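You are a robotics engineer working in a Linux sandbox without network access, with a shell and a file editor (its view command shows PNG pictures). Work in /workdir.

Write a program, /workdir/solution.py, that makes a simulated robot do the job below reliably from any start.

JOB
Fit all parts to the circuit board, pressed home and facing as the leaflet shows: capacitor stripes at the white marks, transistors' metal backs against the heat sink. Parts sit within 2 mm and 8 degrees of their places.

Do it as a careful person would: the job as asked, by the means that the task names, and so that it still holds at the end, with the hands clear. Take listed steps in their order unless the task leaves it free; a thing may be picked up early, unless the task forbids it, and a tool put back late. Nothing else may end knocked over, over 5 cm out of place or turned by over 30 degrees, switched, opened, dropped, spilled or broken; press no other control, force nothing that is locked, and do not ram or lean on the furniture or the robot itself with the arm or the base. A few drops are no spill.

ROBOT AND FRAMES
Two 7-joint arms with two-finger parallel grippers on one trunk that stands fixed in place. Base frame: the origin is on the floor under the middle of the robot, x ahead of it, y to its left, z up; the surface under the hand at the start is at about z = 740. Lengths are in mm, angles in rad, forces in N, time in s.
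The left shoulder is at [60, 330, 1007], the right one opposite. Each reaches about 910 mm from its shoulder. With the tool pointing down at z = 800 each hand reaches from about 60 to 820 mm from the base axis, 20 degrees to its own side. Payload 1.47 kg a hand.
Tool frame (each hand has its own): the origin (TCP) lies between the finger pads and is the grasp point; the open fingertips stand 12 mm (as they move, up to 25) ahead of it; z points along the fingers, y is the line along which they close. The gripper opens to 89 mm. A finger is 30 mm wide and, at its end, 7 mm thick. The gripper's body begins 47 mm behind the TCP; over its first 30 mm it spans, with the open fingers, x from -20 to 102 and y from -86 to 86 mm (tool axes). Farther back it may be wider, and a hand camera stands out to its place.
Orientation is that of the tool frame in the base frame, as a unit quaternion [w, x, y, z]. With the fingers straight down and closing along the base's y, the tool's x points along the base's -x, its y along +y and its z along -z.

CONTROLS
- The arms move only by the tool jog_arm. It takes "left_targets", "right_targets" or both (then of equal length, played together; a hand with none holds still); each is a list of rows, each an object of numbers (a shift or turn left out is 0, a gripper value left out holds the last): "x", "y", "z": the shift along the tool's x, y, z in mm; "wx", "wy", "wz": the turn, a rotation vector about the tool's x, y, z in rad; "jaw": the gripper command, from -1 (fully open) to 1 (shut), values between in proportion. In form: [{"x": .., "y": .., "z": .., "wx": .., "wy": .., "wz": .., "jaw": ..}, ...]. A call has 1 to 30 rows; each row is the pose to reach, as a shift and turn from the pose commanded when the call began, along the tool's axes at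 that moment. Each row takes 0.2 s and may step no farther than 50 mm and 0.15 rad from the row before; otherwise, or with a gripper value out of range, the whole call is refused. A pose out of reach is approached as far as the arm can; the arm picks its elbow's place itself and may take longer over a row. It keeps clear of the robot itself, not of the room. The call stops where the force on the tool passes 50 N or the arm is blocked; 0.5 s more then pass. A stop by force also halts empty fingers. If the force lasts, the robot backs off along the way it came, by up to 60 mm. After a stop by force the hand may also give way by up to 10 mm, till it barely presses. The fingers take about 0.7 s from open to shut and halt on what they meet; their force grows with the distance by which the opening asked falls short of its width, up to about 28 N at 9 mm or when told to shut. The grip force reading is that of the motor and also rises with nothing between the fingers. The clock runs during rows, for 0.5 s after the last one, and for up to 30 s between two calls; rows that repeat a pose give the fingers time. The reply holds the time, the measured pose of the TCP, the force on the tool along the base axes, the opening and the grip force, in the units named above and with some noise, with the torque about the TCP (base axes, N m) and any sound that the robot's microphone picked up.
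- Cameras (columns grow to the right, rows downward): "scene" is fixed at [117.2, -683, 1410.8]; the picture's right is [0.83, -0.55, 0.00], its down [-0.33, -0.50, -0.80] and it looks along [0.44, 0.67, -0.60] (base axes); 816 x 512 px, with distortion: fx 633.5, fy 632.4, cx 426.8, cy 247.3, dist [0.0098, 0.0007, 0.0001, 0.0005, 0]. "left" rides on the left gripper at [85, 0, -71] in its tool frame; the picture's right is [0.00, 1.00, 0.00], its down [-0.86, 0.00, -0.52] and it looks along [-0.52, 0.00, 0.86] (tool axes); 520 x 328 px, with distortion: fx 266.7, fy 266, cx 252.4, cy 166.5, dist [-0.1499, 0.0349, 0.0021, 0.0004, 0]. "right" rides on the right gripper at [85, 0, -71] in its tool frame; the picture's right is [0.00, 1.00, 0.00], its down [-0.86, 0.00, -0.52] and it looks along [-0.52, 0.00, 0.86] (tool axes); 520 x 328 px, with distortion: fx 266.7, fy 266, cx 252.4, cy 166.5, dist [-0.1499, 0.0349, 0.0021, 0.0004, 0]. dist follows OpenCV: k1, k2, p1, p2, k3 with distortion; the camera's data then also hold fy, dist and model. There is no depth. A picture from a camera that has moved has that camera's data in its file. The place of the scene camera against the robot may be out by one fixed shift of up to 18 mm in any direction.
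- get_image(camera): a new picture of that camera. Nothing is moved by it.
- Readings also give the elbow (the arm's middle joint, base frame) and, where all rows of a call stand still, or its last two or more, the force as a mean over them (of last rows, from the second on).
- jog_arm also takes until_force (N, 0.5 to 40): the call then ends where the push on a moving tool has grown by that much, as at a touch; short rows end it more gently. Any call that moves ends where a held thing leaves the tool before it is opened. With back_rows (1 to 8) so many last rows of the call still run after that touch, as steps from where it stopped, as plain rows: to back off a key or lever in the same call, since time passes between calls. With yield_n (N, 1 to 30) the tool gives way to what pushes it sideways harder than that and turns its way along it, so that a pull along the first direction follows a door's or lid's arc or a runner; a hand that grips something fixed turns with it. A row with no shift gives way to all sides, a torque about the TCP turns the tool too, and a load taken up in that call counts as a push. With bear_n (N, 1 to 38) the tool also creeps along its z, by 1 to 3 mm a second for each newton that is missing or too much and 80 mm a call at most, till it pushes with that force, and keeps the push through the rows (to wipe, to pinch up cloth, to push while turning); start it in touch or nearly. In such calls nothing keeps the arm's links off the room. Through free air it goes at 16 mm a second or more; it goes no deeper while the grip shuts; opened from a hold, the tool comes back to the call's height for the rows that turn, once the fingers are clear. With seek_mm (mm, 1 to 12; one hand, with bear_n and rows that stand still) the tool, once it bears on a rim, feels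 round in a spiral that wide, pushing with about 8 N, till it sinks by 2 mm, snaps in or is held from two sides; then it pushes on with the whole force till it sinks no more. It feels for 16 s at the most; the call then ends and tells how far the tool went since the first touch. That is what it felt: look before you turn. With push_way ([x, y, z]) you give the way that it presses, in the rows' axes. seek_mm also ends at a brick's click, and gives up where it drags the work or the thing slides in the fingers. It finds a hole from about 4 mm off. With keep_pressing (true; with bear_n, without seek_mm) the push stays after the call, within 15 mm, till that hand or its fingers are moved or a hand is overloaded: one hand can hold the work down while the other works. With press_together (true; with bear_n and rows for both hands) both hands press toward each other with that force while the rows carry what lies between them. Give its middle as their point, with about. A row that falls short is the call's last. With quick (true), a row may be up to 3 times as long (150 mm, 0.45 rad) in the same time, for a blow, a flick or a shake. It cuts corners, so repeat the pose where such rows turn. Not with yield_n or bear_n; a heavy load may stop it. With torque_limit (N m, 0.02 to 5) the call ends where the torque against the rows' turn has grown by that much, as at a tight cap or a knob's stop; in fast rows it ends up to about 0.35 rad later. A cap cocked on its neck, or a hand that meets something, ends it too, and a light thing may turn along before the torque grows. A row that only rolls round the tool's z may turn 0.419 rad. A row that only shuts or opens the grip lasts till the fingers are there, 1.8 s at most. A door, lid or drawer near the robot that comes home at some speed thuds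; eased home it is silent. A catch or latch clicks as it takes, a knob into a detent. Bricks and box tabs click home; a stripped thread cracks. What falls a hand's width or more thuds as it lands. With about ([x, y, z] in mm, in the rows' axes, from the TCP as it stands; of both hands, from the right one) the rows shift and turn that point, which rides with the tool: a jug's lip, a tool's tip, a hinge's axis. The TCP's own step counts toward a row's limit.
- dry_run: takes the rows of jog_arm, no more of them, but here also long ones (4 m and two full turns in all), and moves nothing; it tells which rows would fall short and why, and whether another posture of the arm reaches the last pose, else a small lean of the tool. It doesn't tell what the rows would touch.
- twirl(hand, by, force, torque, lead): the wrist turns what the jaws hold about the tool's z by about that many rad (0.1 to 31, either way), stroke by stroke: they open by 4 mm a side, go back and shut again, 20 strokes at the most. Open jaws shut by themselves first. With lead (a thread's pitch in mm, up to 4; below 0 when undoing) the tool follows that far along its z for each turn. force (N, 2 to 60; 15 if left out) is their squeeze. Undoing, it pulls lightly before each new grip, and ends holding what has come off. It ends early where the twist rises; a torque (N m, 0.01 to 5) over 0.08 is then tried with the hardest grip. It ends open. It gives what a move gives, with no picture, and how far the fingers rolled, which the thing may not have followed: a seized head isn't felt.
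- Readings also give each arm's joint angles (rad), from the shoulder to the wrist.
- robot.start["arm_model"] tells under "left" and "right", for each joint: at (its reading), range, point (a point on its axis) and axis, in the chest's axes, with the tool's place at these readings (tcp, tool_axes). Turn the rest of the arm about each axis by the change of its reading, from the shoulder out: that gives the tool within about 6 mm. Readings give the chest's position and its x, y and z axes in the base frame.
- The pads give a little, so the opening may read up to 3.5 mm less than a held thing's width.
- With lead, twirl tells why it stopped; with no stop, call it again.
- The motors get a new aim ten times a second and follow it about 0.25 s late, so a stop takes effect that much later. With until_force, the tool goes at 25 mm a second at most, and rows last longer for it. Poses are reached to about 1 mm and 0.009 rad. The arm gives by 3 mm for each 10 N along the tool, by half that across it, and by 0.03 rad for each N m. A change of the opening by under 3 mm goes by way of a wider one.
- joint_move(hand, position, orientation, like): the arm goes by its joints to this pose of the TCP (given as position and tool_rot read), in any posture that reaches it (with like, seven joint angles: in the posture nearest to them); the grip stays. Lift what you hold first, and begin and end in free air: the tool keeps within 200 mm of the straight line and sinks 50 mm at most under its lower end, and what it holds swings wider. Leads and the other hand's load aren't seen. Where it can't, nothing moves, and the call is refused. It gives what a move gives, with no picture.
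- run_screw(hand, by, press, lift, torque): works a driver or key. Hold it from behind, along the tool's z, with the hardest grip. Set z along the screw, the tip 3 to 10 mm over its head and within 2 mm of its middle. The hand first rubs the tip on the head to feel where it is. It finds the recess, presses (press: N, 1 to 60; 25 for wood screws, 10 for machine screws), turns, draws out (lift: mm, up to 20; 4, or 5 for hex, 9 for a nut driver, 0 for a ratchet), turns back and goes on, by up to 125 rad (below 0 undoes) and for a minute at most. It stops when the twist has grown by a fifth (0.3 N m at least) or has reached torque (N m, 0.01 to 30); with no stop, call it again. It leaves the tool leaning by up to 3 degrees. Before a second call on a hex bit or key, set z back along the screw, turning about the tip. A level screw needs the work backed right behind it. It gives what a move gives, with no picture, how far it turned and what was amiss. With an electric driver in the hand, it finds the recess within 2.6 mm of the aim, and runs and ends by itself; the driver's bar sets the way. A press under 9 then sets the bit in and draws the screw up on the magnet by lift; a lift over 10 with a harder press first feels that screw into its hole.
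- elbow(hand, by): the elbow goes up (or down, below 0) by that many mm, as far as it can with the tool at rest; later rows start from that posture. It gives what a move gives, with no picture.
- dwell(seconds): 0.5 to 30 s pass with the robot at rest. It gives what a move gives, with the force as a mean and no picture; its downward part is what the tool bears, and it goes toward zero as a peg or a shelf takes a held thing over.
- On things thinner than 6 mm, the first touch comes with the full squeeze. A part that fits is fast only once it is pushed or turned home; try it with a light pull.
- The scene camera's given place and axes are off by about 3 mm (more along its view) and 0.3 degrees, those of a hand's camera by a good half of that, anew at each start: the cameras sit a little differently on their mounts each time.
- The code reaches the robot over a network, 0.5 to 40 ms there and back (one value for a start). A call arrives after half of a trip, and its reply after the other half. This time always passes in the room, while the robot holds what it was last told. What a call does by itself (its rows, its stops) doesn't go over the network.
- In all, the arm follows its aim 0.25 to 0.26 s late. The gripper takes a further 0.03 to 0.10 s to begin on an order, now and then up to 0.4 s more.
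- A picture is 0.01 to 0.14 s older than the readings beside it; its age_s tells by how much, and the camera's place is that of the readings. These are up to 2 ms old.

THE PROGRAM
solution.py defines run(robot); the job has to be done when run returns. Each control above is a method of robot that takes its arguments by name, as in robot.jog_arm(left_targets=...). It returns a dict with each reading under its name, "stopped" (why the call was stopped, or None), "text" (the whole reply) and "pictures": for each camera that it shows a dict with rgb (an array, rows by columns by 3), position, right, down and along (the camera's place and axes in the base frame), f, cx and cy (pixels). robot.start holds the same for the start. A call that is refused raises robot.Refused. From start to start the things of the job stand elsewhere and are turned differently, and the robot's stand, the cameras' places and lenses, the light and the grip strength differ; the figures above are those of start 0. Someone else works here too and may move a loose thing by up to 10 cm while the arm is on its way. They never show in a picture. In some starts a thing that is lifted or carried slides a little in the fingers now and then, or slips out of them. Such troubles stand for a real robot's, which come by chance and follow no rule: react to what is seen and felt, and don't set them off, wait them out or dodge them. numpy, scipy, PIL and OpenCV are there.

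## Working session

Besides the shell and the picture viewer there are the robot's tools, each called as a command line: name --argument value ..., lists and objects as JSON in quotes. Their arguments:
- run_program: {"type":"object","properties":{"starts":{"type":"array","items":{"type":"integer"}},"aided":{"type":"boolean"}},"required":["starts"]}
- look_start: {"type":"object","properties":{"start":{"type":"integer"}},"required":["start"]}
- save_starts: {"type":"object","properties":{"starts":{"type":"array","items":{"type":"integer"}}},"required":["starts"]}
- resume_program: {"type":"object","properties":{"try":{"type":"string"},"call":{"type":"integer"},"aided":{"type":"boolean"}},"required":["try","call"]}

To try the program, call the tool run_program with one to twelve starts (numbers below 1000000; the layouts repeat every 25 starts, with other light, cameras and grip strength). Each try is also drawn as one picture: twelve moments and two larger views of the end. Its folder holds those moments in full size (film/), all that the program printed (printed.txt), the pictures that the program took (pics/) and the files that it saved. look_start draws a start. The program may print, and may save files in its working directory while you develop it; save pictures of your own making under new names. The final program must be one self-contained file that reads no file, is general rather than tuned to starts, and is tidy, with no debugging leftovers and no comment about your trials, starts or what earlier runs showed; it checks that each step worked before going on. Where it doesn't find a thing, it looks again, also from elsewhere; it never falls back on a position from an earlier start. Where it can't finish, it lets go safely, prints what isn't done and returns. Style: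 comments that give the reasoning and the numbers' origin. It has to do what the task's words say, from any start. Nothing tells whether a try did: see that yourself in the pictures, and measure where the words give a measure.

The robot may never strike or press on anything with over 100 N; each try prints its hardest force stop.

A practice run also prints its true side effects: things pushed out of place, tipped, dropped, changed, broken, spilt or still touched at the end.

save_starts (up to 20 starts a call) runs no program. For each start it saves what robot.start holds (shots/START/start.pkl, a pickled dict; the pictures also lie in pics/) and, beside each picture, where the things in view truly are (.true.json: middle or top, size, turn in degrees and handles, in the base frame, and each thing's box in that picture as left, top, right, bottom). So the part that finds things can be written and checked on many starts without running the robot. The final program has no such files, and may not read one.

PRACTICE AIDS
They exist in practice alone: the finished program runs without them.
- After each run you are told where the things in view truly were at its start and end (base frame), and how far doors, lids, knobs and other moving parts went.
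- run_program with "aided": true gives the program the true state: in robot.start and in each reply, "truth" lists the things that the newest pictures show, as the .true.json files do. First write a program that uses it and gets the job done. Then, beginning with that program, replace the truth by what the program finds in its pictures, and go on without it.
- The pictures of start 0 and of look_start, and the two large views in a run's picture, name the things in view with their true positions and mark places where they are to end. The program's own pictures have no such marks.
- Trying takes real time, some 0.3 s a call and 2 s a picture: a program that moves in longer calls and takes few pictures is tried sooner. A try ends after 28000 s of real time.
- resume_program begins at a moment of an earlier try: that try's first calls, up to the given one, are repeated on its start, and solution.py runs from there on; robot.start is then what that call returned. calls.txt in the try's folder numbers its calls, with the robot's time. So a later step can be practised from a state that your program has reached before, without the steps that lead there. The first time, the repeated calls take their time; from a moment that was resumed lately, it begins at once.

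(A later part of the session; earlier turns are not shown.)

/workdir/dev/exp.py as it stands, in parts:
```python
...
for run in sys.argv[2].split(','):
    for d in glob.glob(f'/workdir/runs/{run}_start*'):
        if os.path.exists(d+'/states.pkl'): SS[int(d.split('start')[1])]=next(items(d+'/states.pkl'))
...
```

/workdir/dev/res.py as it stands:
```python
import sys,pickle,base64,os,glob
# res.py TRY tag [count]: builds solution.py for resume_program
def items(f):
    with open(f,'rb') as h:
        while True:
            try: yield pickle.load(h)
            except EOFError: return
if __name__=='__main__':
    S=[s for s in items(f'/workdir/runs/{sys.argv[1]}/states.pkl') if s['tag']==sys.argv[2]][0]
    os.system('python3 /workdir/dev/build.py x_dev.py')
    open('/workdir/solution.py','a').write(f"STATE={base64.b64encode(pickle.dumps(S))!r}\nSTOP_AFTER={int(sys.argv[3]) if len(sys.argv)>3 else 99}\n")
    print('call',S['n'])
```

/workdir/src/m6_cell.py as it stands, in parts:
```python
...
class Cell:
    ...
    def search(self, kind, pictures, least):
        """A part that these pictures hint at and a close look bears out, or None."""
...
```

```bash
cd /workdir; cat dev/fin.py; python3 dev/fin.py 024; grep -h -B3 "MEM[4-9]" runs/024_start11[05]/log.txt | cut -c1-200
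```

```text
# fin.py TRY : the last true pose of each part that is near its home, against that home
import sys,glob,numpy as np
sys.path.insert(0,'/workdir/dev')
from res import items
from lib import *
NAMES={'power transistor':'transistor','heat sink':'heat sink','capacitor':'capacitor','relay':'relay','choke coil':'choke','screw terminal':'terminal','yellow blade fuse':'yellow fuse','orange blade fuse':'orange fuse','logic card':'logic card'}
K={k.name:k for k in kinds_in_order()}
for d in sorted(glob.glob(f'/workdir/runs/{sys.argv[1]}_start*'),key=lambda s:int(s.split('start')[1])):
    last={}; F=None
    for p in items(d+'/pics.pkl'):
        fx=[t for t in p['truth'] if 'fixt' in t['name']]
        if not fx: continue
        F=pose(turn(rad(fx[0]['yaw']+90)*Z),np.array(fx[0]['centre'])+[0,0,4])
        for t in p['truth']:
            if t['name'] not in NAMES: continue
            k=K[NAMES[t['name']]]; c=(k.corners.max(0)+k.corners.min(0))/2
            for i,h in enumerate(k.homes):
                e=apply(inv(F),t['centre'])-apply(h,c)
                if norm(e)<9: last[k.name,i]=(e,(t['yaw']-fx[0]['yaw']+180)%360-180,t['tilt'])
    s=''
    for k in K.values():
        for i in range(len(k.homes)):
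            if (k.name,i) not in last: s+=f' {k.name[:2]}{i+1}:--'; continue
            e,y,t=last[k.name,i]
            if len(k.ways)>1: y=(y+90)%180-90
            s+=f" {k.name[:2]}{i+1}:{norm(e):.1f}/{np.hypot(y,t):.0f}"+(f"!{e.round(1)}y{y:.0f}" if norm(e)>2 or np.hypot(y,t)>5 else '')
    print(d.split('start')[1],None if F is None else F[:2,3],s.replace('. ',' '))
100 [545. -39.]  tr1:0.6/0 tr2:0.6/0 tr3:0.6/3 tr4:0.6/0 he1:0.2/0 ca1:1.1/2 ca2:0.2/2 ca3:1.0/1 re1:0.0/0 ch1:0.1/2 te1:0.5/1 te2:0.5/0 ye1:0.5/0 or1:0.5/0 lo1:0.4/0
104 [545.  11.]  tr1:0.6/3 tr2:0.6/1 tr3:0.6/0 tr4:0.6/0 he1:0.2/0 ca1:0.2/0 ca2:0.2/1 ca3:0.2/1 re1:1.0/2 ch1:0.1/0 te1:0.5/0 te2:0.5/1 ye1:0.5/0 or1:0.5/0 lo1:0.4/1
105 [547. -38.]  tr1:0.9/0 tr2:0.7/0 tr3:8.8/48![1.4 6.3 6 ]y0 tr4:0.8/0 he1:0.9/0 ca1:0.4/0 ca2:1.2/4 ca3:0.2/2 re1:0.4/1 ch1:1.2/2 te1:0.7/1 te2:1.0/0 ye1:0.7/0 or1:0.9/0 lo1:0.4/0
107 [545.  61.]  tr1:0.6/0 tr2:0.6/0 tr3:0.6/1 tr4:0.6/0 he1:0.2/0 ca1:0.2/0 ca2:0.2/0 ca3:1.1/3 re1:0.0/0 ch1:0.1/1 te1:0.5/0 te2:0.5/0 ye1:0.5/0 or1:0.5/0 lo1:0.4/1
110 [445. -39.]  tr1:0.6/0 tr2:1.2/3 tr3:0.6/0 tr4:1.2/3 he1:0.2/0 ca1:0.2/0 ca2:0.2/0 ca3:0.2/1 re1:0.0/0 ch1:0.1/1 te1:0.5/0 te2:0.5/0 ye1:0.5/0 or1:0.5/0 lo1:0.4/0
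111 [495.  11.]  tr1:0.4/0 tr2:0.4/2 tr3:0.4/0 tr4:0.4/0 he1:0.2/0 ca1:1.1/3 ca2:2.1/5![0  2  0.9]y0 ca3:1.0/1 re1:0.0/0 ch1:0.1/1 te1:1.1/2 te2:0.5/0 ye1:0.5/0 or1:0.5/0 lo1:0.6/1
112 [595.  11.]  tr1:0.6/0 tr2:1.2/1 tr3:0.6/0 tr4:0.6/0 he1:0.2/0 ca1:1.0/1 ca2:0.2/1 ca3:0.2/0 re1:0.0/1 ch1:0.1/1 te1:0.5/0 te2:0.5/0 ye1:0.5/0 or1:0.5/0 lo1:0.4/1
115 [545. -39.]  tr1:0.6/0 tr2:0.6/0 tr3:0.6/0 tr4:0.6/0 he1:1.2/0 ca1:1.0/1 ca2:1.1/2 ca3:1.0/3 re1:0.0/1 ch1:0.1/1 te1:0.5/1 te2:0.5/0 ye1:0.5/0 or1:0.5/0 lo1:0.4/1
122 [695.  61.]  tr1:0.6/0 tr2:0.6/0 tr3:0.6/0 tr4:0.6/0 he1:0.2/0 ca1:0.2/1 ca2:1.0/3 ca3:0.2/0 re1:0.0/0 ch1:0.1/0 te1:0.5/0 te2:0.5/1 ye1:0.5/0 or1:0.5/0 lo1:0.4/1
124 [445.  60.]  tr1:0.6/0 tr2:0.6/0 tr3:1.2/2 tr4:0.6/0 he1:0.2/0 ca1:0.2/1 ca2:1.0/1 ca3:0.2/0 re1:0.0/0 ch1:1.3/2 te1:0.5/0 te2:0.5/0 ye1:0.5/0 or1:0.5/0 lo1:0.4/0
    19   overview right MEM153
    66   overview left
    84   = find_leaflet [226.  75. -30.] 3.82 MEM199
    84    found heat sink [156. 224. -15.] ERR[ 0.7 -0.2 -0.4] yaw0 tilt-2(110) MEM622
--
    20   overview right MEM154
    57   overview left
    75   = find_leaflet [164. -50. -30.] 5.23 MEM197
    75    found heat sink [ 64. 250.  13.] ERR[-0.9  0.2  0.8] yaw0 tilt0(0) MEM806
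```

```bash
cd /workdir; awk '$1>=300 && $1<=900' runs/024_start105/log.txt | grep -vE "still_there|let_go|recover" | cut -c1-210 | head -120
```

```text
   307     = locate heat sink q1.32 c2.13[2.4 1.7] o0.46 lead256 d[-0.1  0.  -0.2] 1.1deg ERR[-1.6 -0.1  0.6] yaw-0 tilt1(0)
   307     = locate terminal q1.65 c1.69[1.7 1.5 1.7] o0.58 lead39 d[ 0.6 -0.4  2.5] 179.8deg ERR[-0.6 -1.   0.9] yaw1 tilt0(90)
   307     = locate transistor q1.35 c0.26[ 0.1  0.9 -0.4] o0.54 lead137 d[-0.3  0.9 -0.3] 2.6deg ERR[-1.8  0.3  1.1] yaw-0 tilt1(0)
   307     = locate transistor q1.41 c0.52[0.3 1.1 0.1] o0.51 lead130 d[ 0.2 -0.2  0.9] 3.7deg ERR[-1.5  0.4  1.2] yaw-2 tilt2(0)
   307   pick_up left w5.0 cost0.7 z[ 0. -0. -1.] y[-1. -0.  0.] tip[ 0.  -0.   8.5] lean2
   319    = close_on width 5.3 of 5.0 off [-0.1 -0.5 -0.3]
   322   inspect left
   334    #213 joint_move DROP [array([ -9., 195.,   3.])] [0.2, 88.4] stopped (left hand): the held thing left the tool; the comma
   334    SETBACK it slipped out of the fingers
   347    search transistor 4 pictures 0.9
   347     found transistor [  2. 252.   1.] ERR[-0.3 -0.1  0.1] yaw-2 tilt-2(90)
   347     look_at transistor [  2. 252.   1.] z[ 0.02 -1.    0.04]
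   366      = locate heat sink q1.22 c2.23[2.4 2.2 2.1] o0.43 lead480 d[ 0.7  0.8 -0.3] 1.3deg ERR[-0.9  0.7  0.3] yaw-0 tilt1(0)
   366      = locate transistor q1.54 c0.94[0.6 0.3 1.6] o0.54 lead193 d[ 0.2 -0.3  0.1] 1.8deg ERR[-1.5  0.1  1.2] yaw1 tilt1(0)
   366      = locate transistor q1.43 c1.18[1.2 1.2 1. ] o0.50 lead213 d[0.1 0.3 0.5] 3.6deg ERR[-0.3  0.1  1. ] yaw-178 tilt2(90)
   366   pick_up left w5.0 cost7.5 z[0.  0.9 0.5] y[ 1.  0. -0.] tip[ 0.  -9.2 25.5] lean28
   376    = close_on width 5.2 of 5.0 off [ 0.8 -1.  -0.4]
   380   inspect left
   394    = fit_in_hand q1.64 c1.15[2.1 1.6 0.6 0.8] o0.58 lead345 d[-0.3 -0.9 -0.5] 3.9deg w5.3 y[ 1.    0.   -0.01]
   394   = inspect ERR[-0.8  0.3  1.3] yaw-2 tilt-2(140)
   394   hand_over from left w5.0 cost5.7 z[ 0.   0.5 -0.9] y[1. 0. 0.] tip[ 0.  17.4 25.3] at [-16. 260.  62.]
   410    = close_on width 5.2 of 5.0 off [0.4 1.3 0.3]
   418   inspect right
   432    = fit_in_hand q1.17 c0.74[1.8 0.2 0.5 1.4] o0.41 lead138 d[ 1.6  1.  -0.4] 5.8deg w4.9 y[ 1. -0. -0.]
   432   = inspect ERR[-1.4 -2.2  1.8] yaw0 tilt-3(24)
   432   press_home right lean36
   435    #269 joint_move right F [0.0, 0.0, 0.6] w 4.6 [ 57.3 -36.3  67.7] 
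   436    #270 joint_move right F [-0.1, 0.1, -0.1] w 4.6 [ 38.5 -18.4  52. ] 
   438    #271 jog_arm right F [-0.1, -0.8, -0.4] w 4.6 [ 36.8 -16.7  12.5] 
   439    #272 jog_arm right F [0.0, 0.4, 0.2] w 4.6 [ 40.5 -18.2  11.2] 
   441    #273 jog_arm right F [-0.2, -0.8, 0.9] w 4.6 [ 39.7 -18.6  11.2] stopped in row 4 (right hand): FORCE
   458    #274 jog_arm right F [3.5, 9.8, 6.9] M [0.35, -0.22, 0.03] 12 seek w 5.3 [ 38.3 -18.7   4.6] 
   460    #275 jog_arm right F [2.9, 3.1, 8.8] M [0.1, -0.09, 0.04] 11  w 5.3 [ 39.2 -19.1   3.9] 
   462    #276 jog_arm right F [-0.5, 3.6, 16.2] M [-0.02, 0.02, 0.04] 18  w 5.3 [ 39.9 -18.2   1.7] 
   464    #277 jog_arm right F [-0.6, 3.8, 22.2] M [0.08, -0.02, 0.08] 25  w 5.3 [ 39.4 -13.3  -3.9] 
   466    #278 jog_arm right F [0.1, 1.4, 31.9] M [0.14, 0.03, 0.1] 32  w 5.3 [ 39.5 -12.7  -4.3] 
   468    #279 jog_arm right F [0.0, -0.9, 1.1] w 5.3 [ 39.3 -12.8  -4. ] stopped in row 7 (right hand): FORCE
   470    #280 jog_arm right F [-0.8, -0.6, -0.3] w 5.3 [ 39.3 -12.6  -3.6] stopped in row 4 (right hand): FORCE
   470   = press_home True [ 0.9  5.4 -3.6] 1.8deg
   474   press_on 
   479    #283 joint_move right F [0.6, -0.3, 0.4] w 14.3 [ 36.7 -12.5  97.1] 
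   480    #284 jog_arm right F [0.1, 0.2, 0.3] w 0.3 [ 36.7 -12.5  97.1] 
   482    #285 jog_arm right F [-0.9, 0.1, 4.2] w 0.3 [ 35.8 -11.3  54.2] 
   483    #286 jog_arm right F [-0.2, 0.0, 0.6] w 0.3 [ 35.9 -10.5  54.1] stopped in row 3 (right hand): FORCE
   485    #287 jog_arm right F [-2.0, -0.5, 10.6] M [-0.05, -0.02, 0.01] 11  w 0.3 [36.5 -9.7 53.3] 
   487    #288 jog_arm right F [-1.8, 1.3, 17.7] M [-0.07, -0.04, -0.08] 18  w 0.3 [36.8 -8.5 52.7] 
   488    #289 jog_arm right F [-1.4, 1.9, 23.7] M [-0.08, -0.07, -0.04] 25  w 0.3 [35.9 -7.  52.2] 
   490    #290 jog_arm right F [0.0, 4.9, 29.8] M [0.11, -0.12, -0.01] 32  w 0.3 [34.6 -0.8 50. ] 
   492    #291 jog_arm right F [0.7, 0.6, 1.2] w 0.3 [28.2 -8.3 78.2] 
   492    look_at transistor [ 39. -12.  10.] z[0.01 0.02 1.  ]
   500     = locate transistor q1.71 c1.44[0.9 0.8 1.9] o0.60 lead90 d[1. 4. 5.] 49.7deg ERR[0.9 0.1 1.5] yaw-2 tilt1(50)
   500   pick_up right w5.0 cost3.8 z[ 0.   0.3 -1. ] y[-1. -0. -0.] tip[ 0.  -8.3  7.9] lean36
   513    = close_on width 5.3 of 5.0 off [-0.4  1.  -1. ]
   514     #305 jog_arm right F [-2.0, 0.9, 0.1] w 5.3 [ 41.3 -18.9   6.5] stopped in row 3 (right hand): FORCE
   518     SETBACK it could not be lifted
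   518    look_at transistor [43. -9. 15.] z[-0.07  0.77  0.63]
   528     = locate transistor q1.56 c1.42[0.9 0.9 2.1] o0.55 lead183 d[-2.   0.7  0.1] 6.4deg ERR[-0.   0.7  0.4] yaw-7 tilt-2(49)
   528   pick_up right w5.0 cost6.6 z[ 0.   0.3 -1. ] y[-1. -0. -0.] tip[ 0.  -8.3  7.9] lean32
   541    = close_on width 4.7 of 5.0 off [0.2 1.  1.8]
   542     #321 jog_arm right F [-3.3, 0.4, 0.6] w 4.7 [ 41.2 -17.9   5.9] stopped in row 3 (right hand): FORCE
   547     SETBACK it could not be lifted
   547    look_at transistor [43. -7. 15.] z[-0.02  0.73  0.68]
   556     = locate transistor q1.72 c1.63[1.9 0.9 2. ] o0.60 lead223 d[-2.4 -1.   0.4] 5.8deg ERR[ 0.8 -0.9  1. ] yaw0 tilt2(48)
   556   pick_up right w5.0 cost9.7 z[ 0.   0.3 -1. ] y[1. 0. 0.] tip[ 0.  -8.3  7.9] lean35
   564    = close_on width 5.1 of 5.0 off [-2.  -0.7 -0.8]
   565     #337 jog_arm right F [-1.6, -0.7, -0.6] w 4.9 [ 41.1 -19.1   6.8] stopped in row 3 (right hand): FORCE
   569     SETBACK it could not be lifted
   581    search transistor 4 pictures 0.9
   581     found transistor [40. -8. 16.] ERR[ 0.9 -0.4  0.7] yaw1 tilt-1(49)
   581     look_at transistor [40. -8. 16.] z[-0.06  0.74  0.67]
   588      = locate transistor q1.65 c1.19[0.5 0.8 1.9] o0.58 lead155 d[ 0.1 -0.1  0.7] 3.7deg ERR[ 1.3 -0.6  1.5] yaw-2 tilt1(49)
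   588   pick_up right w5.0 cost2.2 z[ 0.   0.3 -1. ] y[-1. -0. -0.] tip[ 0.  -8.3  7.9] lean35
   600    = close_on width 5.6 of 5.0 off [-2.   1.6  0.9]
   601     #361 jog_arm right F [-3.3, 0.5, -0.5] w 5.6 [ 42.4 -18.1   7.4] stopped in row 3 (right hand): FORCE
   605     SETBACK it could not be lifted
   605    look_at transistor [43. -8. 17.] z[-0.1   0.76  0.64]
   614     = locate transistor q1.79 c0.94[0.7 0.7 1.4] o0.63 lead179 d[-1.9  0.5 -0.8] 4.8deg ERR[0.4 0.  1.3] yaw0 tilt-1(49)
   614   pick_up right w5.0 cost5.1 z[ 0.   0.3 -1. ] y[-1. -0. -0.] tip[ 0.  -8.3  7.9] lean33
   627    = close_on width 5.2 of 5.0 off [-1.   0.5 -1.3]
   628     #377 jog_arm right F [-0.1, 0.8, -0.1] w 4.8 [ 41.3 -17.9   7. ] stopped in row 3 (right hand): FORCE
   632     SETBACK it could not be lifted
   632    look_at transistor [41. -8. 17.] z[-0.03  0.74  0.67]
   641     = locate transistor q1.61 c1.34[1.  1.1 1.7] o0.56 lead191 d[-0.1  0.2 -0.2] 6.5deg ERR[0.3 0.4 1.1] yaw-8 tilt-4(49)
   641   pick_up left w5.0 cost7.7 z[ 0.  -0.3 -1. ] y[-1. -0.  0.] tip[  0.  -19.3  15.2] lean60
   654    = close_on width 5.4 of 5.0 off [-1.2  0.4  0.8]
   655     #394 jog_arm left F [-2.8, 1.0, -0.3] w 5.4 [ 41.6 -17.3   6.7] stopped in row 3 (left hand): FORCE
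   659     SETBACK it could not be lifted
   659    look_at transistor [43. -8. 17.] z[-0.07  0.71  0.7 ]
   672     = locate transistor q1.70 c1.38[0.7 1.5 1.8] o0.59 lead244 d[-1.8  0.4 -0.6] 9.1deg ERR[0.2 0.2 0.6] yaw2 tilt0(48)
   672   pick_up right w5.0 cost9.6 z[ 0.   0.3 -1. ] y[1. 0. 0.] tip[ 0.  -8.3  7.9] lean33
   681    = close_on width 5.1 of 5.0 off [-0.3 -0.5 -1.5]
   682     #410 jog_arm right F [-1.8, -2.1, -0.1] w 5.1 [ 41.5 -17.7   7.5] stopped in row 3 (right hand): FORCE
   686     SETBACK it could not be lifted
   696    search transistor 4 pictures 0.9
   696     found transistor [41. -7. 16.] ERR[1.4 0.7 0.1] yaw-1 tilt-3(49)
   696     look_at transistor [41. -7. 16.] z[-0.15  0.7   0.7 ]
   706      = locate transistor q1.70 c1.31[0.9 1.1 1.6] o0.59 lead200 d[-0.9 -0.2 -0.4] 4.9deg ERR[ 0.   0.5 -0.4] yaw1 tilt-4(49)
   706   pick_up right w5.0 cost1.9 z[ 0.   0.3 -1. ] y[1. 0. 0.] tip[ 0.  -8.3  7.9] lean30
   716    = close_on width 5.0 of 5.0 off [-0.7 -0.8  0.1]
   717     #434 jog_arm right F [-1.7, -0.1, -0.3] w 4.7 [ 41.1 -17.4   6.1] stopped in row 3 (right hand): FORCE
   721     SETBACK it could not be lifted
   721    look_at transistor [41. -7. 16.] z[-0.07  0.7   0.71]
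   732     = locate transistor q1.79 c1.50[0.9 1.9 1. ] o0.63 lead223 d[-0.4  0.   0.7] 2.6deg ERR[0.6 0.3 0.6] yaw-1 tilt-3(49)
   732   pick_up right w5.0 cost5.0 z[ 0.   0.3 -1. ] y[1. 0. 0.] tip[ 0.  -8.3  7.9] lean31
   743    = close_on width 5.5 of 5.0 off [ 1.8 -1.5  0.5]
   744     #450 jog_arm right F [-1.4, -0.4, 0.0] w 4.9 [ 42.5 -16.9   7.1] stopped in row 3 (right hand): FORCE
   748     SETBACK it could not be lifted
   748    look_at transistor [43. -7. 17.] z[-0.09  0.71  0.7 ]
   759     = locate transistor q1.71 c1.43[1.  1.9 0.8] o0.60 lead139 d[-1.2 -0.6 -0.4] 1.3deg ERR[ 1.1 -0.7  0.5] yaw-1 tilt-2(49)
   759   pick_up left w5.0 cost7.9 z[ 0.  -0.3 -1. ] y[-1. -0.  0.] tip[  0.  -19.3  15.2] lean62
   772    = close_on width 5.0 of 5.0 off [ 1.5  0.1 -1.8]
   773     #467 jog_arm left F [-2.5, 0.7, 0.4] w 5.0 [ 43.5 -17.3   7.5] stopped in row 3 (left hand): FORCE
   777     SETBACK it could not be lifted
   777  fill ######## transistor4 cpu 59 real 633 call 469
   777    look_at transistor [44. -8. 17.] z[-0.1   0.72  0.68]
   791     = locate transistor q1.75 c1.78[1.8 1.2 2. ] o0.61 lead140 d[-1.4  1.8  0.4] 1.2deg ERR[1.  0.4 0.6] yaw-5 tilt1(47)
   791   pick_up right w5.0 cost9.6 z[ 0.   0.3 -1. ] y[1. 0. 0.] tip[ 0.  -8.3  7.9] lean33
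   803    = close_on width 5.2 of 5.0 off [-0.3 -2.  -1.2]
   804     #483 jog_arm right F [-2.1, -0.6, 0.2] w 4.6 [ 43.  -16.3   8.5] stopped in row 3 (right hand): FORCE
   808     SETBACK it could not be lifted
```

```bash
cd /workdir; awk '$1>=808 && $1<=1000' runs/024_start105/log.txt | grep -E "SETBACK|pick_up|fill|press_home|snap|= locate transistor" | cut -c1-170 | head -30; echo ......;  awk '$1>=2150' runs/024_start105/log.txt | grep -E "SETBACK|pick_up|fill|press_home|snap|= locate transistor|hand_over|lay_down|fit_in_hand" | cut -c1-170 | tail -90
```

```text
   808     SETBACK it could not be lifted
   829      = locate transistor q1.67 c1.66[1.2 1.2 1.8] o0.58 lead213 d[-0.7  0.2  0.3] 7.4deg ERR[0.2 0.5 1.5] yaw0 tilt0(47)
   829   pick_up right w5.0 cost2.1 z[ 0.   0.3 -1. ] y[1. 0. 0.] tip[ 0.  -8.3  7.9] lean32
   844     SETBACK it could not be lifted
   851     = locate transistor q1.67 c1.28[2.  0.9 0.9] o0.59 lead204 d[ 0.4 -1.4 -0.6] 5.3deg ERR[ 1.2 -0.7  1.2] yaw-6 tilt0(47)
   851   pick_up right w5.0 cost5.1 z[ 0.   0.3 -1. ] y[-1. -0. -0.] tip[ 0.  -8.3  7.9] lean33
   865     SETBACK it could not be lifted
   874     = locate transistor q1.56 c1.41[1.4 0.8 1.9] o0.54 lead245 d[-1.   0.8 -0.2] 6.0deg ERR[ 0.4 -0.6  0.8] yaw2 tilt-2(48)
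   874   pick_up left w5.0 cost7.5 z[ 0.  -0.3 -1. ] y[-1. -0.  0.] tip[  0.  -16.4  14.5] lean61
   906   press_home left lean14
   922    #557 jog_arm left F [-0.5, 0.3, 0.2] M [-0.02, 0.01, -0.03] 12 seek w 5.2 [ 40.7 -52.7   2.2] heard: snap stopped in row 2 (left hand): it sank and bears again,
   922   = press_home True [2.4 1.3 2.2] 0.8deg
   937    = locate transistor q1.86 c1.71[1.1 2.1 1.3] o0.65 lead106 d[0.5 0.5 0.4] 3.3deg ERR[-1.9 -0.7  0.5] yaw-3 tilt2(1)
   937  fill ######## heat sink1 cpu 64 real 763 call 566
   950     = locate transistor q1.11 c-0.22[-0.3 -0.7  1.2] o0.56 lead184 d[ 1.3  0.4 -1. ] 5.7deg ERR[0.1 0.7 0.2] yaw-3 tilt5(0)
   950   pick_up left w19.4 cost1.5 z[ 0. -0. -1.] y[-1. -0.  0.] tip[  0.  -17.   16.6] lean0
   977   press_home left lean0
   992    = board_movement [-0.5  1. ] 0.25deg m1.5 v0.43 press_home [([547.0, -38.0], -89.0)]
   992   = press_home False [ 0.9  1.8 51.1] 0.7deg
......
  2182    = fit_in_hand q1.55 c1.78[2.4 1.1 1.7 1.8] o0.54 lead479 d[1.  2.  0.7] 0.5deg w9.0 y[1.   0.   0.01]
  2182   press_home left lean0
  2196    #1303 jog_arm left F [-1.0, 1.2, 17.7] M [0.02, 0.06, 0.04] 18  w 8.7 [-50.1 -82.   10.9] heard: snap 
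  2196   = press_home True [-0.1  1.   0.4] 0.5deg
  2227  fill ######## orange fuse1 cpu 105 real 1708 call 1319
  2236   pick_up right w29.0 cost5.3 z[-1.  0. -0.] y[ 0. -1. -0.] tip[-1.2  0.  -8.5] lean2
  2267    = fit_in_hand q1.72 c2.27[2.1 1.7 2.5 2.6] o0.60 lead741 d[-0.7  0.8  1.2] 1.1deg w29.6 y[-0.01 -1.   -0.01]
  2267   hand_over from right w8.6 cost3.4 z[ 0. -0. -1.] y[-1. -0.  0.] tip[ 0.  0. 12.] at [ -12. -203.  123.]
  2301    = fit_in_hand q1.59 c1.74[0.7 1.9 2.  1.7] o0.56 lead430 d[-0.4 -0.2 -2. ] 0.6deg w9.0 y[-1.   -0.   -0.01]
  2301   press_home left lean1
  2331    #1373 jog_arm left F [-0.7, 0.0, 10.4] M [-0.01, 0.05, 0.05] 11  w 8.7 [-49.9 -42.9  12.5] heard: snap 
  2331   = press_home True [0.1 1.1 2. ] 0.9deg
  2359  fill ######## logic card1 cpu 108 real 1828 call 1389
  2375   pick_up left w1.6 cost1.7 z[ 0. -0. -1.] y[1. 0. 0.] tip[ 0.  23.5 14. ] lean1
  2406    = fit_in_hand q1.74 c1.62[-0.1  1.7  2.4  0.3] o0.61 lead792 d[ 1.1 -0.8 -1.8] 1.2deg w4.1 y[ 1.   -0.02 -0.  ]
  2406   press_home left lean0
  2426    #1424 jog_arm left F [-1.4, 0.9, 18.8] M [-0.16, 0.03, -0.09] 18  w 3.8 [-51.3   3.2  10.2] heard: snap 
  2426   = press_home True [-1.3  1.2  1.7] 1.3deg
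  2455  fill ######## transistor3 cpu 110 real 1914 call 1440
  2469     = locate transistor q1.49 c0.86[ 1.3 -0.1  1.1] o0.52 lead175 d[-0.5 -0.5  0.9] 8.0deg ERR[-0.6 -0.6  1.1] yaw-3 tilt5(0)
  2469   pick_up left w5.0 cost15.7 z[ 0. -0. -1.] y[1. 0. 0.] tip[ 0.  -0.   8.5] lean5
  2489    SETBACK it slipped out of the fingers
  2512      = locate transistor q1.51 c1.19[1.3 0.9 1.3] o0.53 lead215 d[-0.3  0.4  0.3] 3.2deg ERR[-0.3 -0.5  1.2] yaw-0 tilt-2(90)
  2512   pick_up left w16.0 cost17.5 z[1. 0. 0.] y[-0.  1.  0.] tip[ 0.9  0.  26. ] lean4
  2543    = fit_in_hand q1.42 c1.45[1.9 1.1 0.9 1. ] o0.50 lead676 d[-1.3 -1.   0.7] 1.6deg w16.4 y[0. 1. 0.]
  2543    lay_down 
  2563     = locate transistor q1.64 c1.26[1.5 0.7 1.3] o0.57 lead239 d[-0.3 -1.6 -0.1] 3.4deg ERR[-0.8 -0.5  0.6] yaw-2 tilt-3(90)
  2563   pick_up left w16.0 cost20.5 z[1. 0. 0.] y[-0.  1.  0.] tip[ 0.9  0.  26. ] lean3
  2592    = fit_in_hand q1.47 c1.59[1.8 0.8 0.4 0.6] o0.51 lead410 d[-0.5 -0.5 -1.6] 2.6deg w16.3 y[-0.  1.  0.]
  2592    lay_down 
  2616     = locate transistor q1.58 c1.13[1.4 0.7 1.2] o0.55 lead220 d[ 0.6 -0.7 -1.1] 1.1deg ERR[-1.4 -0.3  1.3] yaw-1 tilt1(90)
  2616   pick_up left w34.0 cost21.8 z[1. 0. 0.] y[ 0.  0. -1.] tip[ 1.7 -9.   8. ] lean0
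  2646    = fit_in_hand q1.68 c1.12[1.6 0.8 0.6 0.4] o0.59 lead329 d[-0.5 -1.   0.2] 2.4deg w33.0 y[-0.01 -0.   -1.  ]
  2646    lay_down 
  2651     SETBACK it slipped out of the fingers
  2668      = locate transistor q1.66 c1.05[0.9 1.  1.2] o0.58 lead135 d[0.2 0.  0.1] 2.8deg ERR[-0.8  0.1  1. ] yaw1 tilt-1(90)
  2668   pick_up left w16.0 cost17.2 z[1. 0. 0.] y[-0. -1.  0.] tip[ 0.9  0.  14. ] lean1
  2698    = fit_in_hand q1.59 c1.52[2.  1.  0.6 0.4] o0.56 lead487 d[ 0.  -0.4 -0.8] 1.3deg w16.2 y[ 0. -1.  0.]
  2698    lay_down 
  2720     = locate transistor q1.42 c1.28[1.5 1.3 0.9] o0.50 lead285 d[ 0.5 -0.2 -0.6] 1.0deg ERR[-0.7 -0.1  1.7] yaw-1 tilt1(90)
  2720   pick_up left w16.0 cost20.1 z[1. 0. 0.] y[-0. -1.  0.] tip[ 0.9  0.  14. ] lean1
  2750    = fit_in_hand q1.57 c1.40[2.  0.6 0.3 0.2] o0.55 lead458 d[ 0.2 -0.1 -0.7] 2.4deg w16.0 y[ 0. -1. -0.]
  2750    lay_down 
  2771     = locate transistor q1.53 c1.13[1.2 0.9 1.1] o0.53 lead243 d[ 0.3  0.8 -1.5] 3.5deg ERR[-1.   0.7  1. ] yaw-1 tilt-1(90)
  2771   pick_up left w16.0 cost23.6 z[1. 0. 0.] y[-0.  1.  0.] tip[ 0.2  0.  14. ] lean3
  2798    = fit_in_hand q1.66 c1.38[1.9 0.9 0.8 1.3] o0.58 lead845 d[ 0.3 -0.1  0.5] 0.2deg w16.1 y[ 0.  1. -0.]
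  2798    lay_down 
  2821     = locate transistor q1.47 c1.40[1.4 1.3 1.4] o0.51 lead317 d[ 0.4 -1.   1.3] 8.2deg ERR[-0.5  0.5  1.9] yaw-1 tilt1(90)
  2821   pick_up left w34.0 cost21.3 z[1.  0.1 0. ] y[-0. -0.  1.] tip[ 2.9 -8.7  8. ] lean0
  2849    = fit_in_hand q1.58 c1.27[1.7 0.9 1.1 0.9] o0.55 lead544 d[-0.8  0.8  0.3] 9.2deg w33.2 y[0.03 0.03 1.  ]
  2849    lay_down 
  2877      = locate transistor q1.33 c1.27[1.4 1.  1.3] o0.47 lead258 d[-0.3 -0.3  0.4] 9.1deg ERR[-1.2  0.2  1.4] yaw0 tilt1(90)
  2877   pick_up left w16.0 cost17.2 z[1. 0. 0.] y[-0. -1.  0.] tip[ 0.9  0.  14. ] lean1
  2907    = fit_in_hand q1.34 c1.14[1.5 0.2 0.4 0.7] o0.47 lead371 d[ 3.   1.3 -1.3] 2.7deg w16.7 y[-0. -1. -0.]
  2907    lay_down 
  2912     SETBACK it slipped out of the fingers
  2930      = locate transistor q1.35 c1.06[1.3 1.2 0.6] o0.47 lead182 d[-0.1  0.1  0.1] 2.9deg ERR[-1.1  0.5  0.9] yaw-1 tilt-2(90)
  2930   pick_up left w16.0 cost17.6 z[1. 0. 0.] y[-0. -1.  0.] tip[ 0.9  0.  26. ] lean3
  2958    = fit_in_hand q1.63 c1.52[2.  1.2 0.8 0.6] o0.57 lead485 d[ 0.5 -0.1 -0. ] 2.2deg w16.4 y[-0.01 -1.    0.  ]
  2958    lay_down 
  2982     = locate transistor q1.59 c1.23[1.5 1.3 0.8] o0.56 lead236 d[1.2 0.2 0.4] 8.8deg ERR[-0.2  0.1  1.7] yaw-1 tilt0(90)
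  2982   pick_up left w34.0 cost21.3 z[ 1.  -0.2  0. ] y[ 0. -0. -1.] tip[2.9 8.7 8. ] lean0
  3011    = fit_in_hand q1.67 c1.43[1.4 0.9 0.9 1.5] o0.59 lead301 d[ 2.5  0.4 -1.3] 12.3deg w33.1 y[ 0.01 -0.02 -1.  ]
  3011    lay_down 
  3031     = locate transistor q1.34 c1.30[1.4 0.9 1.5] o0.47 lead275 d[ 0.7  0.9 -2.9] 5.1deg ERR[ 0.5 -0.2  0.8] yaw1 tilt4(90)
  3031   pick_up left w16.0 cost20.8 z[1. 0. 0.] y[-0. -1.  0.] tip[0.2 0.  2. ] lean4
  3054    SETBACK it slipped out of the fingers
```

```bash
cd /workdir; awk '/#### capacitor2/,/#### capacitor3/' runs/024_start111/log.txt | cut -c1-200 | tail -32
```

```text
  1016  fill ######## capacitor2 cpu 101 real 885 call 578
  1016    look_at capacitor [ 147. -304.  -13.] z[ 0.59  0.72 -0.37]
  1030     = locate relay q1.31 c1.44[1.1 1.2 2. ] o0.46 lead156 d[-0.2  0.4 -0.3] 2.8deg ERR[-0.2 -0.2 -0.5] yaw-85 tilt1(90)
  1030     = locate capacitor q1.25 c2.44[2.4 2.3 2.4] o0.44 lead83 d[ 0.   0.5 -0.4] 2.0deg ERR[-0.6 -0.5 -0.2] yaw-3 tilt-1(111)
  1030   pick_up right w25.0 cost4.8 z[0.8 0.5 0.3] y[ 0.5 -0.9  0. ] tip[ 8.   4.6 -2.5] lean7
  1034    = still_there True q1.20 c2.56[2.6] o0.42 lead0
  1040    = close_on width 24.3 of 25.0 off [-0.2  0.6  0.9]
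  1043   inspect right
  1056    = fit_in_hand q1.29 c1.83[1.6 2.1 1.5 1.9] o0.45 lead87 d[-1.1  0.2  2. ] 2.7deg w24.6 y[ 0.53 -0.85 -0.01]
  1056   = inspect ERR[-0.8 -1.5 -2.4] yaw-3 tilt-0(133)
  1056   hand_over from right w25.0 cost3.5 z[ 0.  0. -1.] y[-0.9  0.5  0. ] tip[-0. -0. 19.] at [ -18. -263.   90.]
  1071    = close_on width 25.1 of 25.0 off [ 0.6  0.3 -0.4]
  1071    let_go 
  1077   inspect left
  1092    = fit_in_hand q1.36 c1.75[1.9 1.6 1.7 1.6] o0.48 lead508 d[ 1.4  0.5 -0.8] 7.5deg w25.4 y[-0.92  0.38 -0.  ]
  1092   = inspect ERR[-0.9 -0.8  0.2] yaw-4 tilt0(46)
  1092   press_home left lean0
  1095    #625 joint_move left F [0.8, -0.1, 0.3] w 25.1 [  17.2 -106.5   82.3] 
  1098    #626 joint_move left F [-0.5, -0.5, 0.0] w 25.1 [-38.2  56.8  97.6] 
  1099    #627 joint_move left F [0.0, -0.7, -0.8] w 25.1 [-2.  39.8 51.7] 
  1102    #628 jog_arm left F [-0.5, -0.3, -0.5] w 25.1 [-1.8 40.2 11.1] 
  1102    #629 jog_arm left F [-0.1, -0.6, -0.8] w 25.1 [-2.3 39.   9.3] 
  1104    #630 jog_arm left F [-0.8, -0.1, 0.0] w 25.1 [-1.9 39.8  7.1] stopped in row 4 (left hand): FORCE
  1115    #631 jog_arm left F [-0.7, 0.3, 1.6] M [-0.02, 0.01, -0.08] 12 seek w 25.1 [-1.4 42.2 -0.8] heard: snap stopped in row 2 (left hand): it sank and bears again, or is held from two sides; the 
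  1115   = press_home True [ 0.6  2.2 -0.8] 1.7deg
  1115   let_go 
  1119   check_fitted 
  1128    = board_movement [-1.  -0.5] -0.25deg m1.5 v0.64 check_fitted [([495.0, 11.0], -90.0)]
  1128    = locate capacitor q1.45 c2.00[2.2 2.2 1.4] o0.51 lead225 d[-0.4  0.7  0.2] 6.4deg ERR[-0.4 -0.4  0.3] yaw-5 tilt0(4)
  1128    there q1.28 c1.92[2.2 2.1 1.4] o0.45 lead0 d[-0.4  0.3  0.2] 4.8deg
  1128  fill ######## capacitor3 cpu 104 real 962 call 640
```

```bash
cd /workdir; cat > dev/ps.py <<'EOF'
# ps.py KIND RUNS... : each press of that kind: grasp, lean, where it snapped
import sys,glob,re
for run in sys.argv[2:]:
  for d in sorted(glob.glob(f'/workdir/runs/{run}_start*')):
    try: lines=open(d+'/log.txt').read().split('\n')
    except OSError: continue
    now='';g='';out=None;stage=''
    for l in lines:
        if '########' in l: now=l.split('######## ')[1].split(' cpu')[0]
        if not now.startswith(sys.argv[1]): continue
        m=re.search(r'(pick_up|hand_over).*(w\d.*?tip\[.*?\])',l)
        if m: g=m.group(1)[0]+' '+re.sub(r'\s+',' ',m.group(2))
        m=re.search(r' press_home (left|right) (lean\d+)',l)
        if m: out=[d[-12:],now[-1],g,m.group(2)]; stage='H'
        if out is None: continue
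        if ' press_on' in l: out.append('ON')
        m=re.search(r'M \[.*?\] (\d+) (seek)? w \S+ \[(.*?)\]( heard: snap)?',l)
        if m: out.append(f"{m.group(1)}{'s' if m.group(2) else ''}:{m.group(3).split()[2]}{'*' if m.group(4) else ''}")
        elif 'heard: snap' in l: out.append('*')
        m=re.search(r'= press_home (\w+) (\[.*?\])',l)
        if m: out.append(m.group(1)[0]+re.sub(r'\s+',' ',m.group(2)))
        if 'check_fitted' in l or 'SETBACK' in l or '= press_home False' in l or 'look_at' in l:
            print(*out); out=None
EOF
python3 dev/ps.py transistor 020 021 024 > /tmp/tr.txt; wc -l /tmp/tr.txt; grep -v "p w5.0 cost0\.\|p w5.0 cost1\." /tmp/tr.txt | cut -c1-210; echo; grep "p w5.0 cost[01]\." /tmp/tr.txt | grep -oE "[0-9]+s?:[-0-9.]+\*|ON|F\[" | sed 's/:.*//' | sort | uniq -c
```

```text
139 /tmp/tr.txt
s/020_start1 4 p w16.0 cost1.1 z[ 0. 0. -1.] y[ 0. -1. 0.] tip[0. 0. 3.5] lean1 12s:1.2* T[-0.5 0.7 1.2]
/020_start11 3 p w5.0 cost5.2 z[ 0. 0.5 -0.9] y[-1. -0. -0.] tip[ 0. -8.5 10.4] lean32 12s:0.7* T[-0.3 -1.7 0.7]
/020_start18 4 h w5.0 cost3.5 z[ 0. -0. -1.] y[-1. -0. 0.] tip[ 0. -0. 15.5] lean0 12s:1.3* T[ 0.5 -1.1 1.3]
/021_start38 1 h w5.0 cost3.6 z[ 0. -0. -1.] y[1. 0. 0.] tip[ 0. -0. 15.5] lean1 12s:1.3* T[1.3 0. 1.3]
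/021_start38 4 h w5.0 cost3.6 z[ 0. -0. -1.] y[-1. -0. 0.] tip[ 0. -0. 15.5] lean2 12s:1.2* T[ 1.9 -0.2 1.2]
/021_start47 4 p w16.0 cost1.9 z[ 0.3 0. -1. ] y[ 0. -1. 0.] tip[ 0.3 0. 12.8] lean19 12s:1.8* T[1.1 0.7 1.8]
/021_start48 4 p w16.0 cost1.6 z[ 0.3 0. -1. ] y[ 0. -1. 0.] tip[1.3 0. 9. ] lean15 12s:1.2* T[-0.1 -0.1 1.2]
/021_start49 3 h w5.0 cost4.7 z[ 0. 0.3 -1. ] y[-1. -0. -0.] tip[ 0. -16.1 9.9] lean14 12s:0.* T[1. 0.5 0. ]
024_start105 2 h w5.0 cost3.4 z[ 0. -0. -1.] y[-1. -0. 0.] tip[ 0. -0. 14.1] lean0 12s:1.9* T[-0.4 -0.2 1.9]
024_start105 3 h w5.0 cost5.7 z[ 0. 0.5 -0.9] y[1. 0. 0.] tip[ 0. 17.4 25.3] lean36 12s:4.6 11:3.9 18:1.7 25:-3.9 32:-4.3 T[ 0.9 5.4 -3.6] ON 11:53.3 18:52.7 25:52.2 32:50.
024_start105 4 p w5.0 cost7.5 z[ 0. -0.3 -1. ] y[-1. -0. 0.] tip[ 0. -16.4 14.5] lean14 12s:2.2* T[2.4 1.3 2.2]
024_start111 4 h w16.0 cost11.4 z[ 0.7 0. -0.7] y[0. 1. 0.] tip[ 4.9 0. 24.2] lean47 12s:4.7 11:4.4 18:2. 25:-14.4 32:-14.4 F[-9.1 -3.1 51.6]
024_start111 4 h w16.0 cost11.4 z[ 0.7 0. -0.7] y[0. 1. 0.] tip[ 4.9 0. 24.2] lean18 12s:1.* T[ 0.5 -2. 1. ]
024_start122 4 p w16.0 cost1.6 z[ 0.3 0. -1. ] y[ 0. -1. 0.] tip[1.3 0. 9. ] lean16 12s:2.9* T[ 0.3 -0.1 2.9]

    113 12s
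      7 F[
      1 ON
```

```bash
cd /workdir; cat dev/rp.py | head -40; cat dev/t_sur5.py | head -30; cat dev/res.py; cat dev/exp.py dev/x_exp.py
```

```text
# replays the fits of a run: Run('012_start18').fits, .views(f), .sheet([...])
from ds import *
from res import items
from PIL import Image
import lib
class Run:
    def __init__(s,name):
        s.name=name; s.dir='/workdir/runs/'+name; s.P={p['n']:p for p in items(s.dir+'/pics.pkl')}; s.fits=list(items(s.dir+'/fits.pkl')); s.c={}
        s.last={p['side']:p for p in s.P.values()}
        files=sorted(glob.glob(s.dir+'/pics/*.png'),key=lambda f:int(f.split('/')[-1].split('_')[0])); s.files={int(f.split('/')[-1].split('_')[0]):f for f in files}
        s.files=dict(zip(sorted(s.P),[s.files[n] for n in sorted(s.files) if n>0]))
    def pic(s,n):
        if n not in s.c:
            x=s.P[n]; a=A(); l=s.last[x['side']]; a.side=x['side']; a.base,a.mount,a.balance=l['base'],l['mount'],l['balance']
            p=Picture.__new__(Picture); p.arm=a; p.shot=x['shot']; p.rgb=np.array(Image.open(s.files[n]).convert('RGB')); p.hands=x['hands']; p.tool=x['tool']; p.n=n
            axes=Rotation.from_matrix(np.c_[p.shot["right"],p.shot["down"],p.shot["along"]]); p.reported=pose(axes.as_matrix(),p.shot['position']); s.c[n]=p
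        return s.c[n]
    def views(s,f): return [View(s.pic(n),*a,**k) for n,a,k in f['views']]
    def rows(s,fs,n=200,T=None,raw=False):
        out=[]
        for f in fs:
            V=s.views(f); k=KINDS[f['kind']]; P=f['pose'] if T is None else T
            if 'inspect' in f['stage']: V=refine(k,P,V,(2,2))[1]
            ims=[overlay(k,P,v,n,e) for e in ((False,True) if raw else (True,)) for v in V]
            ims+=[np.zeros((n,n,3),np.uint8)]*((8 if raw else 4)-len(ims)); r=np.hstack(ims).copy()
            cv2.putText(r,f"{s.name[4:]} {f['now']} {f['t']:.0f} {f['text'][:11]}",(2,12),0,0.42,(255,255,255),1); out.append(r)
        return out
def save(rows,cols=1,f='/tmp/o.png'):
    rows=list(rows)+[np.zeros_like(rows[0])]*(-len(rows)%cols)
    Image.fromarray(np.vstack([np.hstack(rows[i:i+cols]) for i in range(0,len(rows),cols)])).save(f)
if __name__=='__main__':
    # rp.py run t1,t2,.. [size] [raw]
    r=Run(sys.argv[1]); ts=[float(t) for t in sys.argv[2].split(',')]
    save(r.rows([f for f in r.fits if any(abs(f['t']-t)<1.5 for t in ts) and f['now'].startswith(f['kind'])],int(sys.argv[3]) if len(sys.argv)>3 else 260,raw=len(sys.argv)>4))
import numpy as np,glob
from numpy.linalg import norm
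grid=np.load('/tmp/grid.npy')
def avg(W,E,p=-0.75): return ((W*E).sum(0)+p)/(W.sum(0)+0.5)
V={'max(B,0)/+2':lambda W,B,M,J:(W*np.maximum(B,0)).sum(0)/(W.sum(0)+2),
'max(B,0)/+1':lambda W,B,M,J:(W*np.maximum(B,0)).sum(0)/(W.sum(0)+1),
'max(B,0)/+4':lambda W,B,M,J:(W*np.maximum(B,0)).sum(0)/(W.sum(0)+4),
'max(B+1,0)/+2':lambda W,B,M,J:(W*np.maximum(B+1,0)).sum(0)/(W.sum(0)+2),
'max(B+1,0)/+4':lambda W,B,M,J:(W*np.maximum(B+1,0)).sum(0)/(W.sum(0)+4),
'max(B+2,0)/+2':lambda W,B,M,J:(W*np.maximum(B+2,0)).sum(0)/(W.sum(0)+2),
'clip(B+1,0,3)/+2':lambda W,B,M,J:(W*np.clip(B+1,0,3)).sum(0)/(W.sum(0)+2),
'clip(B+1,0,2)/+2':lambda W,B,M,J:(W*np.clip(B+1,0,2)).sum(0)/(W.sum(0)+2),
'M':lambda W,B,M,J:avg(W,M),
'max(M,0)/+2':lambda W,B,M,J:(W*np.maximum(M,0)).sum(0)/(W.sum(0)+2),
'max(M+1,0)/+2':lambda W,B,M,J:(W*np.maximum(M+1,0)).sum(0)/(W.sum(0)+2),
}
res={n:[] for n in V}
for f in sorted(glob.glob('/tmp/v_*.npz')):
    d=np.load(f); a=[np.float32(d[x]) for x in 'WBMJ']; tr=d['tr']
    far=np.min([norm(grid-c,axis=1) for c in tr],0)>25
    for name,fn in V.items():
        v=fn(*a); rr=[]
        for c in tr:
            t=v[norm(grid-c,axis=1)<12].max(); k=np.flatnonzero(far&(v>t)); g=grid[k[np.argsort(-v[k])]]; n=0
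            while len(g) and n<99: n+=1; g=g[norm(g-g[0],axis=1)>18]
            rr.append(n)
        res[name].append(max(rr))
for n,r in res.items(): print('%-16s'%n,' '.join('%2d'%x for x in r))
import sys,pickle,base64,os,glob
# res.py TRY tag [count]: builds solution.py for resume_program
def items(f):
    with open(f,'rb') as h:
        while True:
            try: yield pickle.load(h)
            except EOFError: return
if __name__=='__main__':
    S=[s for s in items(f'/workdir/runs/{sys.argv[1]}/states.pkl') if s['tag']==sys.argv[2]][0]
    os.system('python3 /workdir/dev/build.py x_dev.py')
    open('/workdir/solution.py','a').write(f"STATE={base64.b64encode(pickle.dumps(S))!r}\nSTOP_AFTER={int(sys.argv[3]) if len(sys.argv)>3 else 99}\n")
    print('call',S['n'])
# exp.py x_file.py run[,run] : builds solution.py for an experiment that starts from the stored surveys
import sys,os,glob,pickle,base64
sys.path.insert(0,'/workdir/dev')
from res import items
SS={}
for run in sys.argv[2].split(','):
    for d in glob.glob(f'/workdir/runs/{run}_start*'):
        if os.path.exists(d+'/states.pkl'): SS[int(d.split('start')[1])]=next(items(d+'/states.pkl'))
os.system(f'python3 /workdir/dev/build.py x_dev.py x_exp.py {sys.argv[1]}')
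open('/workdir/solution.py','a').write(f"STATES={base64.b64encode(pickle.dumps(SS))!r}\n"); print(sorted(SS))

# ===== experiment: skips the survey with a stored state =====
import base64
def start_from_state(robot):
    SS=pickle.loads(base64.b64decode(STATES)); pos=np.array(robot.start['pictures']['scene']['position'])
    num,S=min(SS.items(),key=lambda s:norm(np.array(s[1]['start']['pictures']['scene']['position'])-pos)); known=norm(np.array(S['start']['pictures']['scene']['position'])-pos)<0.01; D.num=num=num if known else -1
    def survey(cell):
        for a in cell.arms: a.draw_elbow_in()
        K={k.name:k for k in cell.kinds}; cell.bench=np.r_[BENCH,ROOM]; cell.leaflet=S['leaflet']; cell.unexplored=S['unexplored']
        for a in cell.arms: b,m,a.balance,_=S['arms'][a.side]; a.set_frames(b,m)
        for name,T,home in S['parts']: cell.parts.append(Part(K[name],T))
    if known: Cell.survey=survey; Cell.follow_board=lambda *a:None
    global fill; f=fill
    def fill(cell,kind,home):
        if not wanted(num,kind,home): return None
        r=f(cell,kind,home); D.setbacks.append(f'[{kind.name}: {r}]'); return None
def true_now(arm,kind):
    r=D.cell.robot.get_image(camera=arm.side); D.n+=1
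    b=D.cell.right.base[:3,3]; b0=np.r_[np.round((b[:2]-[45,11])/50)*50+[45,11],770.]
    ts=[t for t in r.get('truth',[]) if NAMES.get(t['name'])==kind.name]; at=(arm.tool)[:3,3]+b0
    fx=[(np.array(t['centre'])-b0).round(1).tolist()+[t['yaw'],t['tilt']] for t in r.get('truth',[]) if 'fixt' in t['name']]
    if not ts: return f'TRUE none {fx}'
    t=min(ts,key=lambda t:norm(at-t['centre']))
    return f"TRUE {(np.array(t['centre'])-b0).round(1)} yaw{t['yaw']} tilt{t['tilt']} fix{fx}"
_bd=bear_down
def bear_down(arm,*a,**k):
    r=_bd(arm,*a,**k)
    if arm.held: L('   ',true_now(arm,arm.held.kind),f"tool tilt {np.degrees(Rotation.from_matrix((arm.tool@arm.grip)[:3,:3]).as_rotvec()).round(1)}")
    return r
_run2=run
def run(robot):
    start_from_state(robot); _run2(robot)
```

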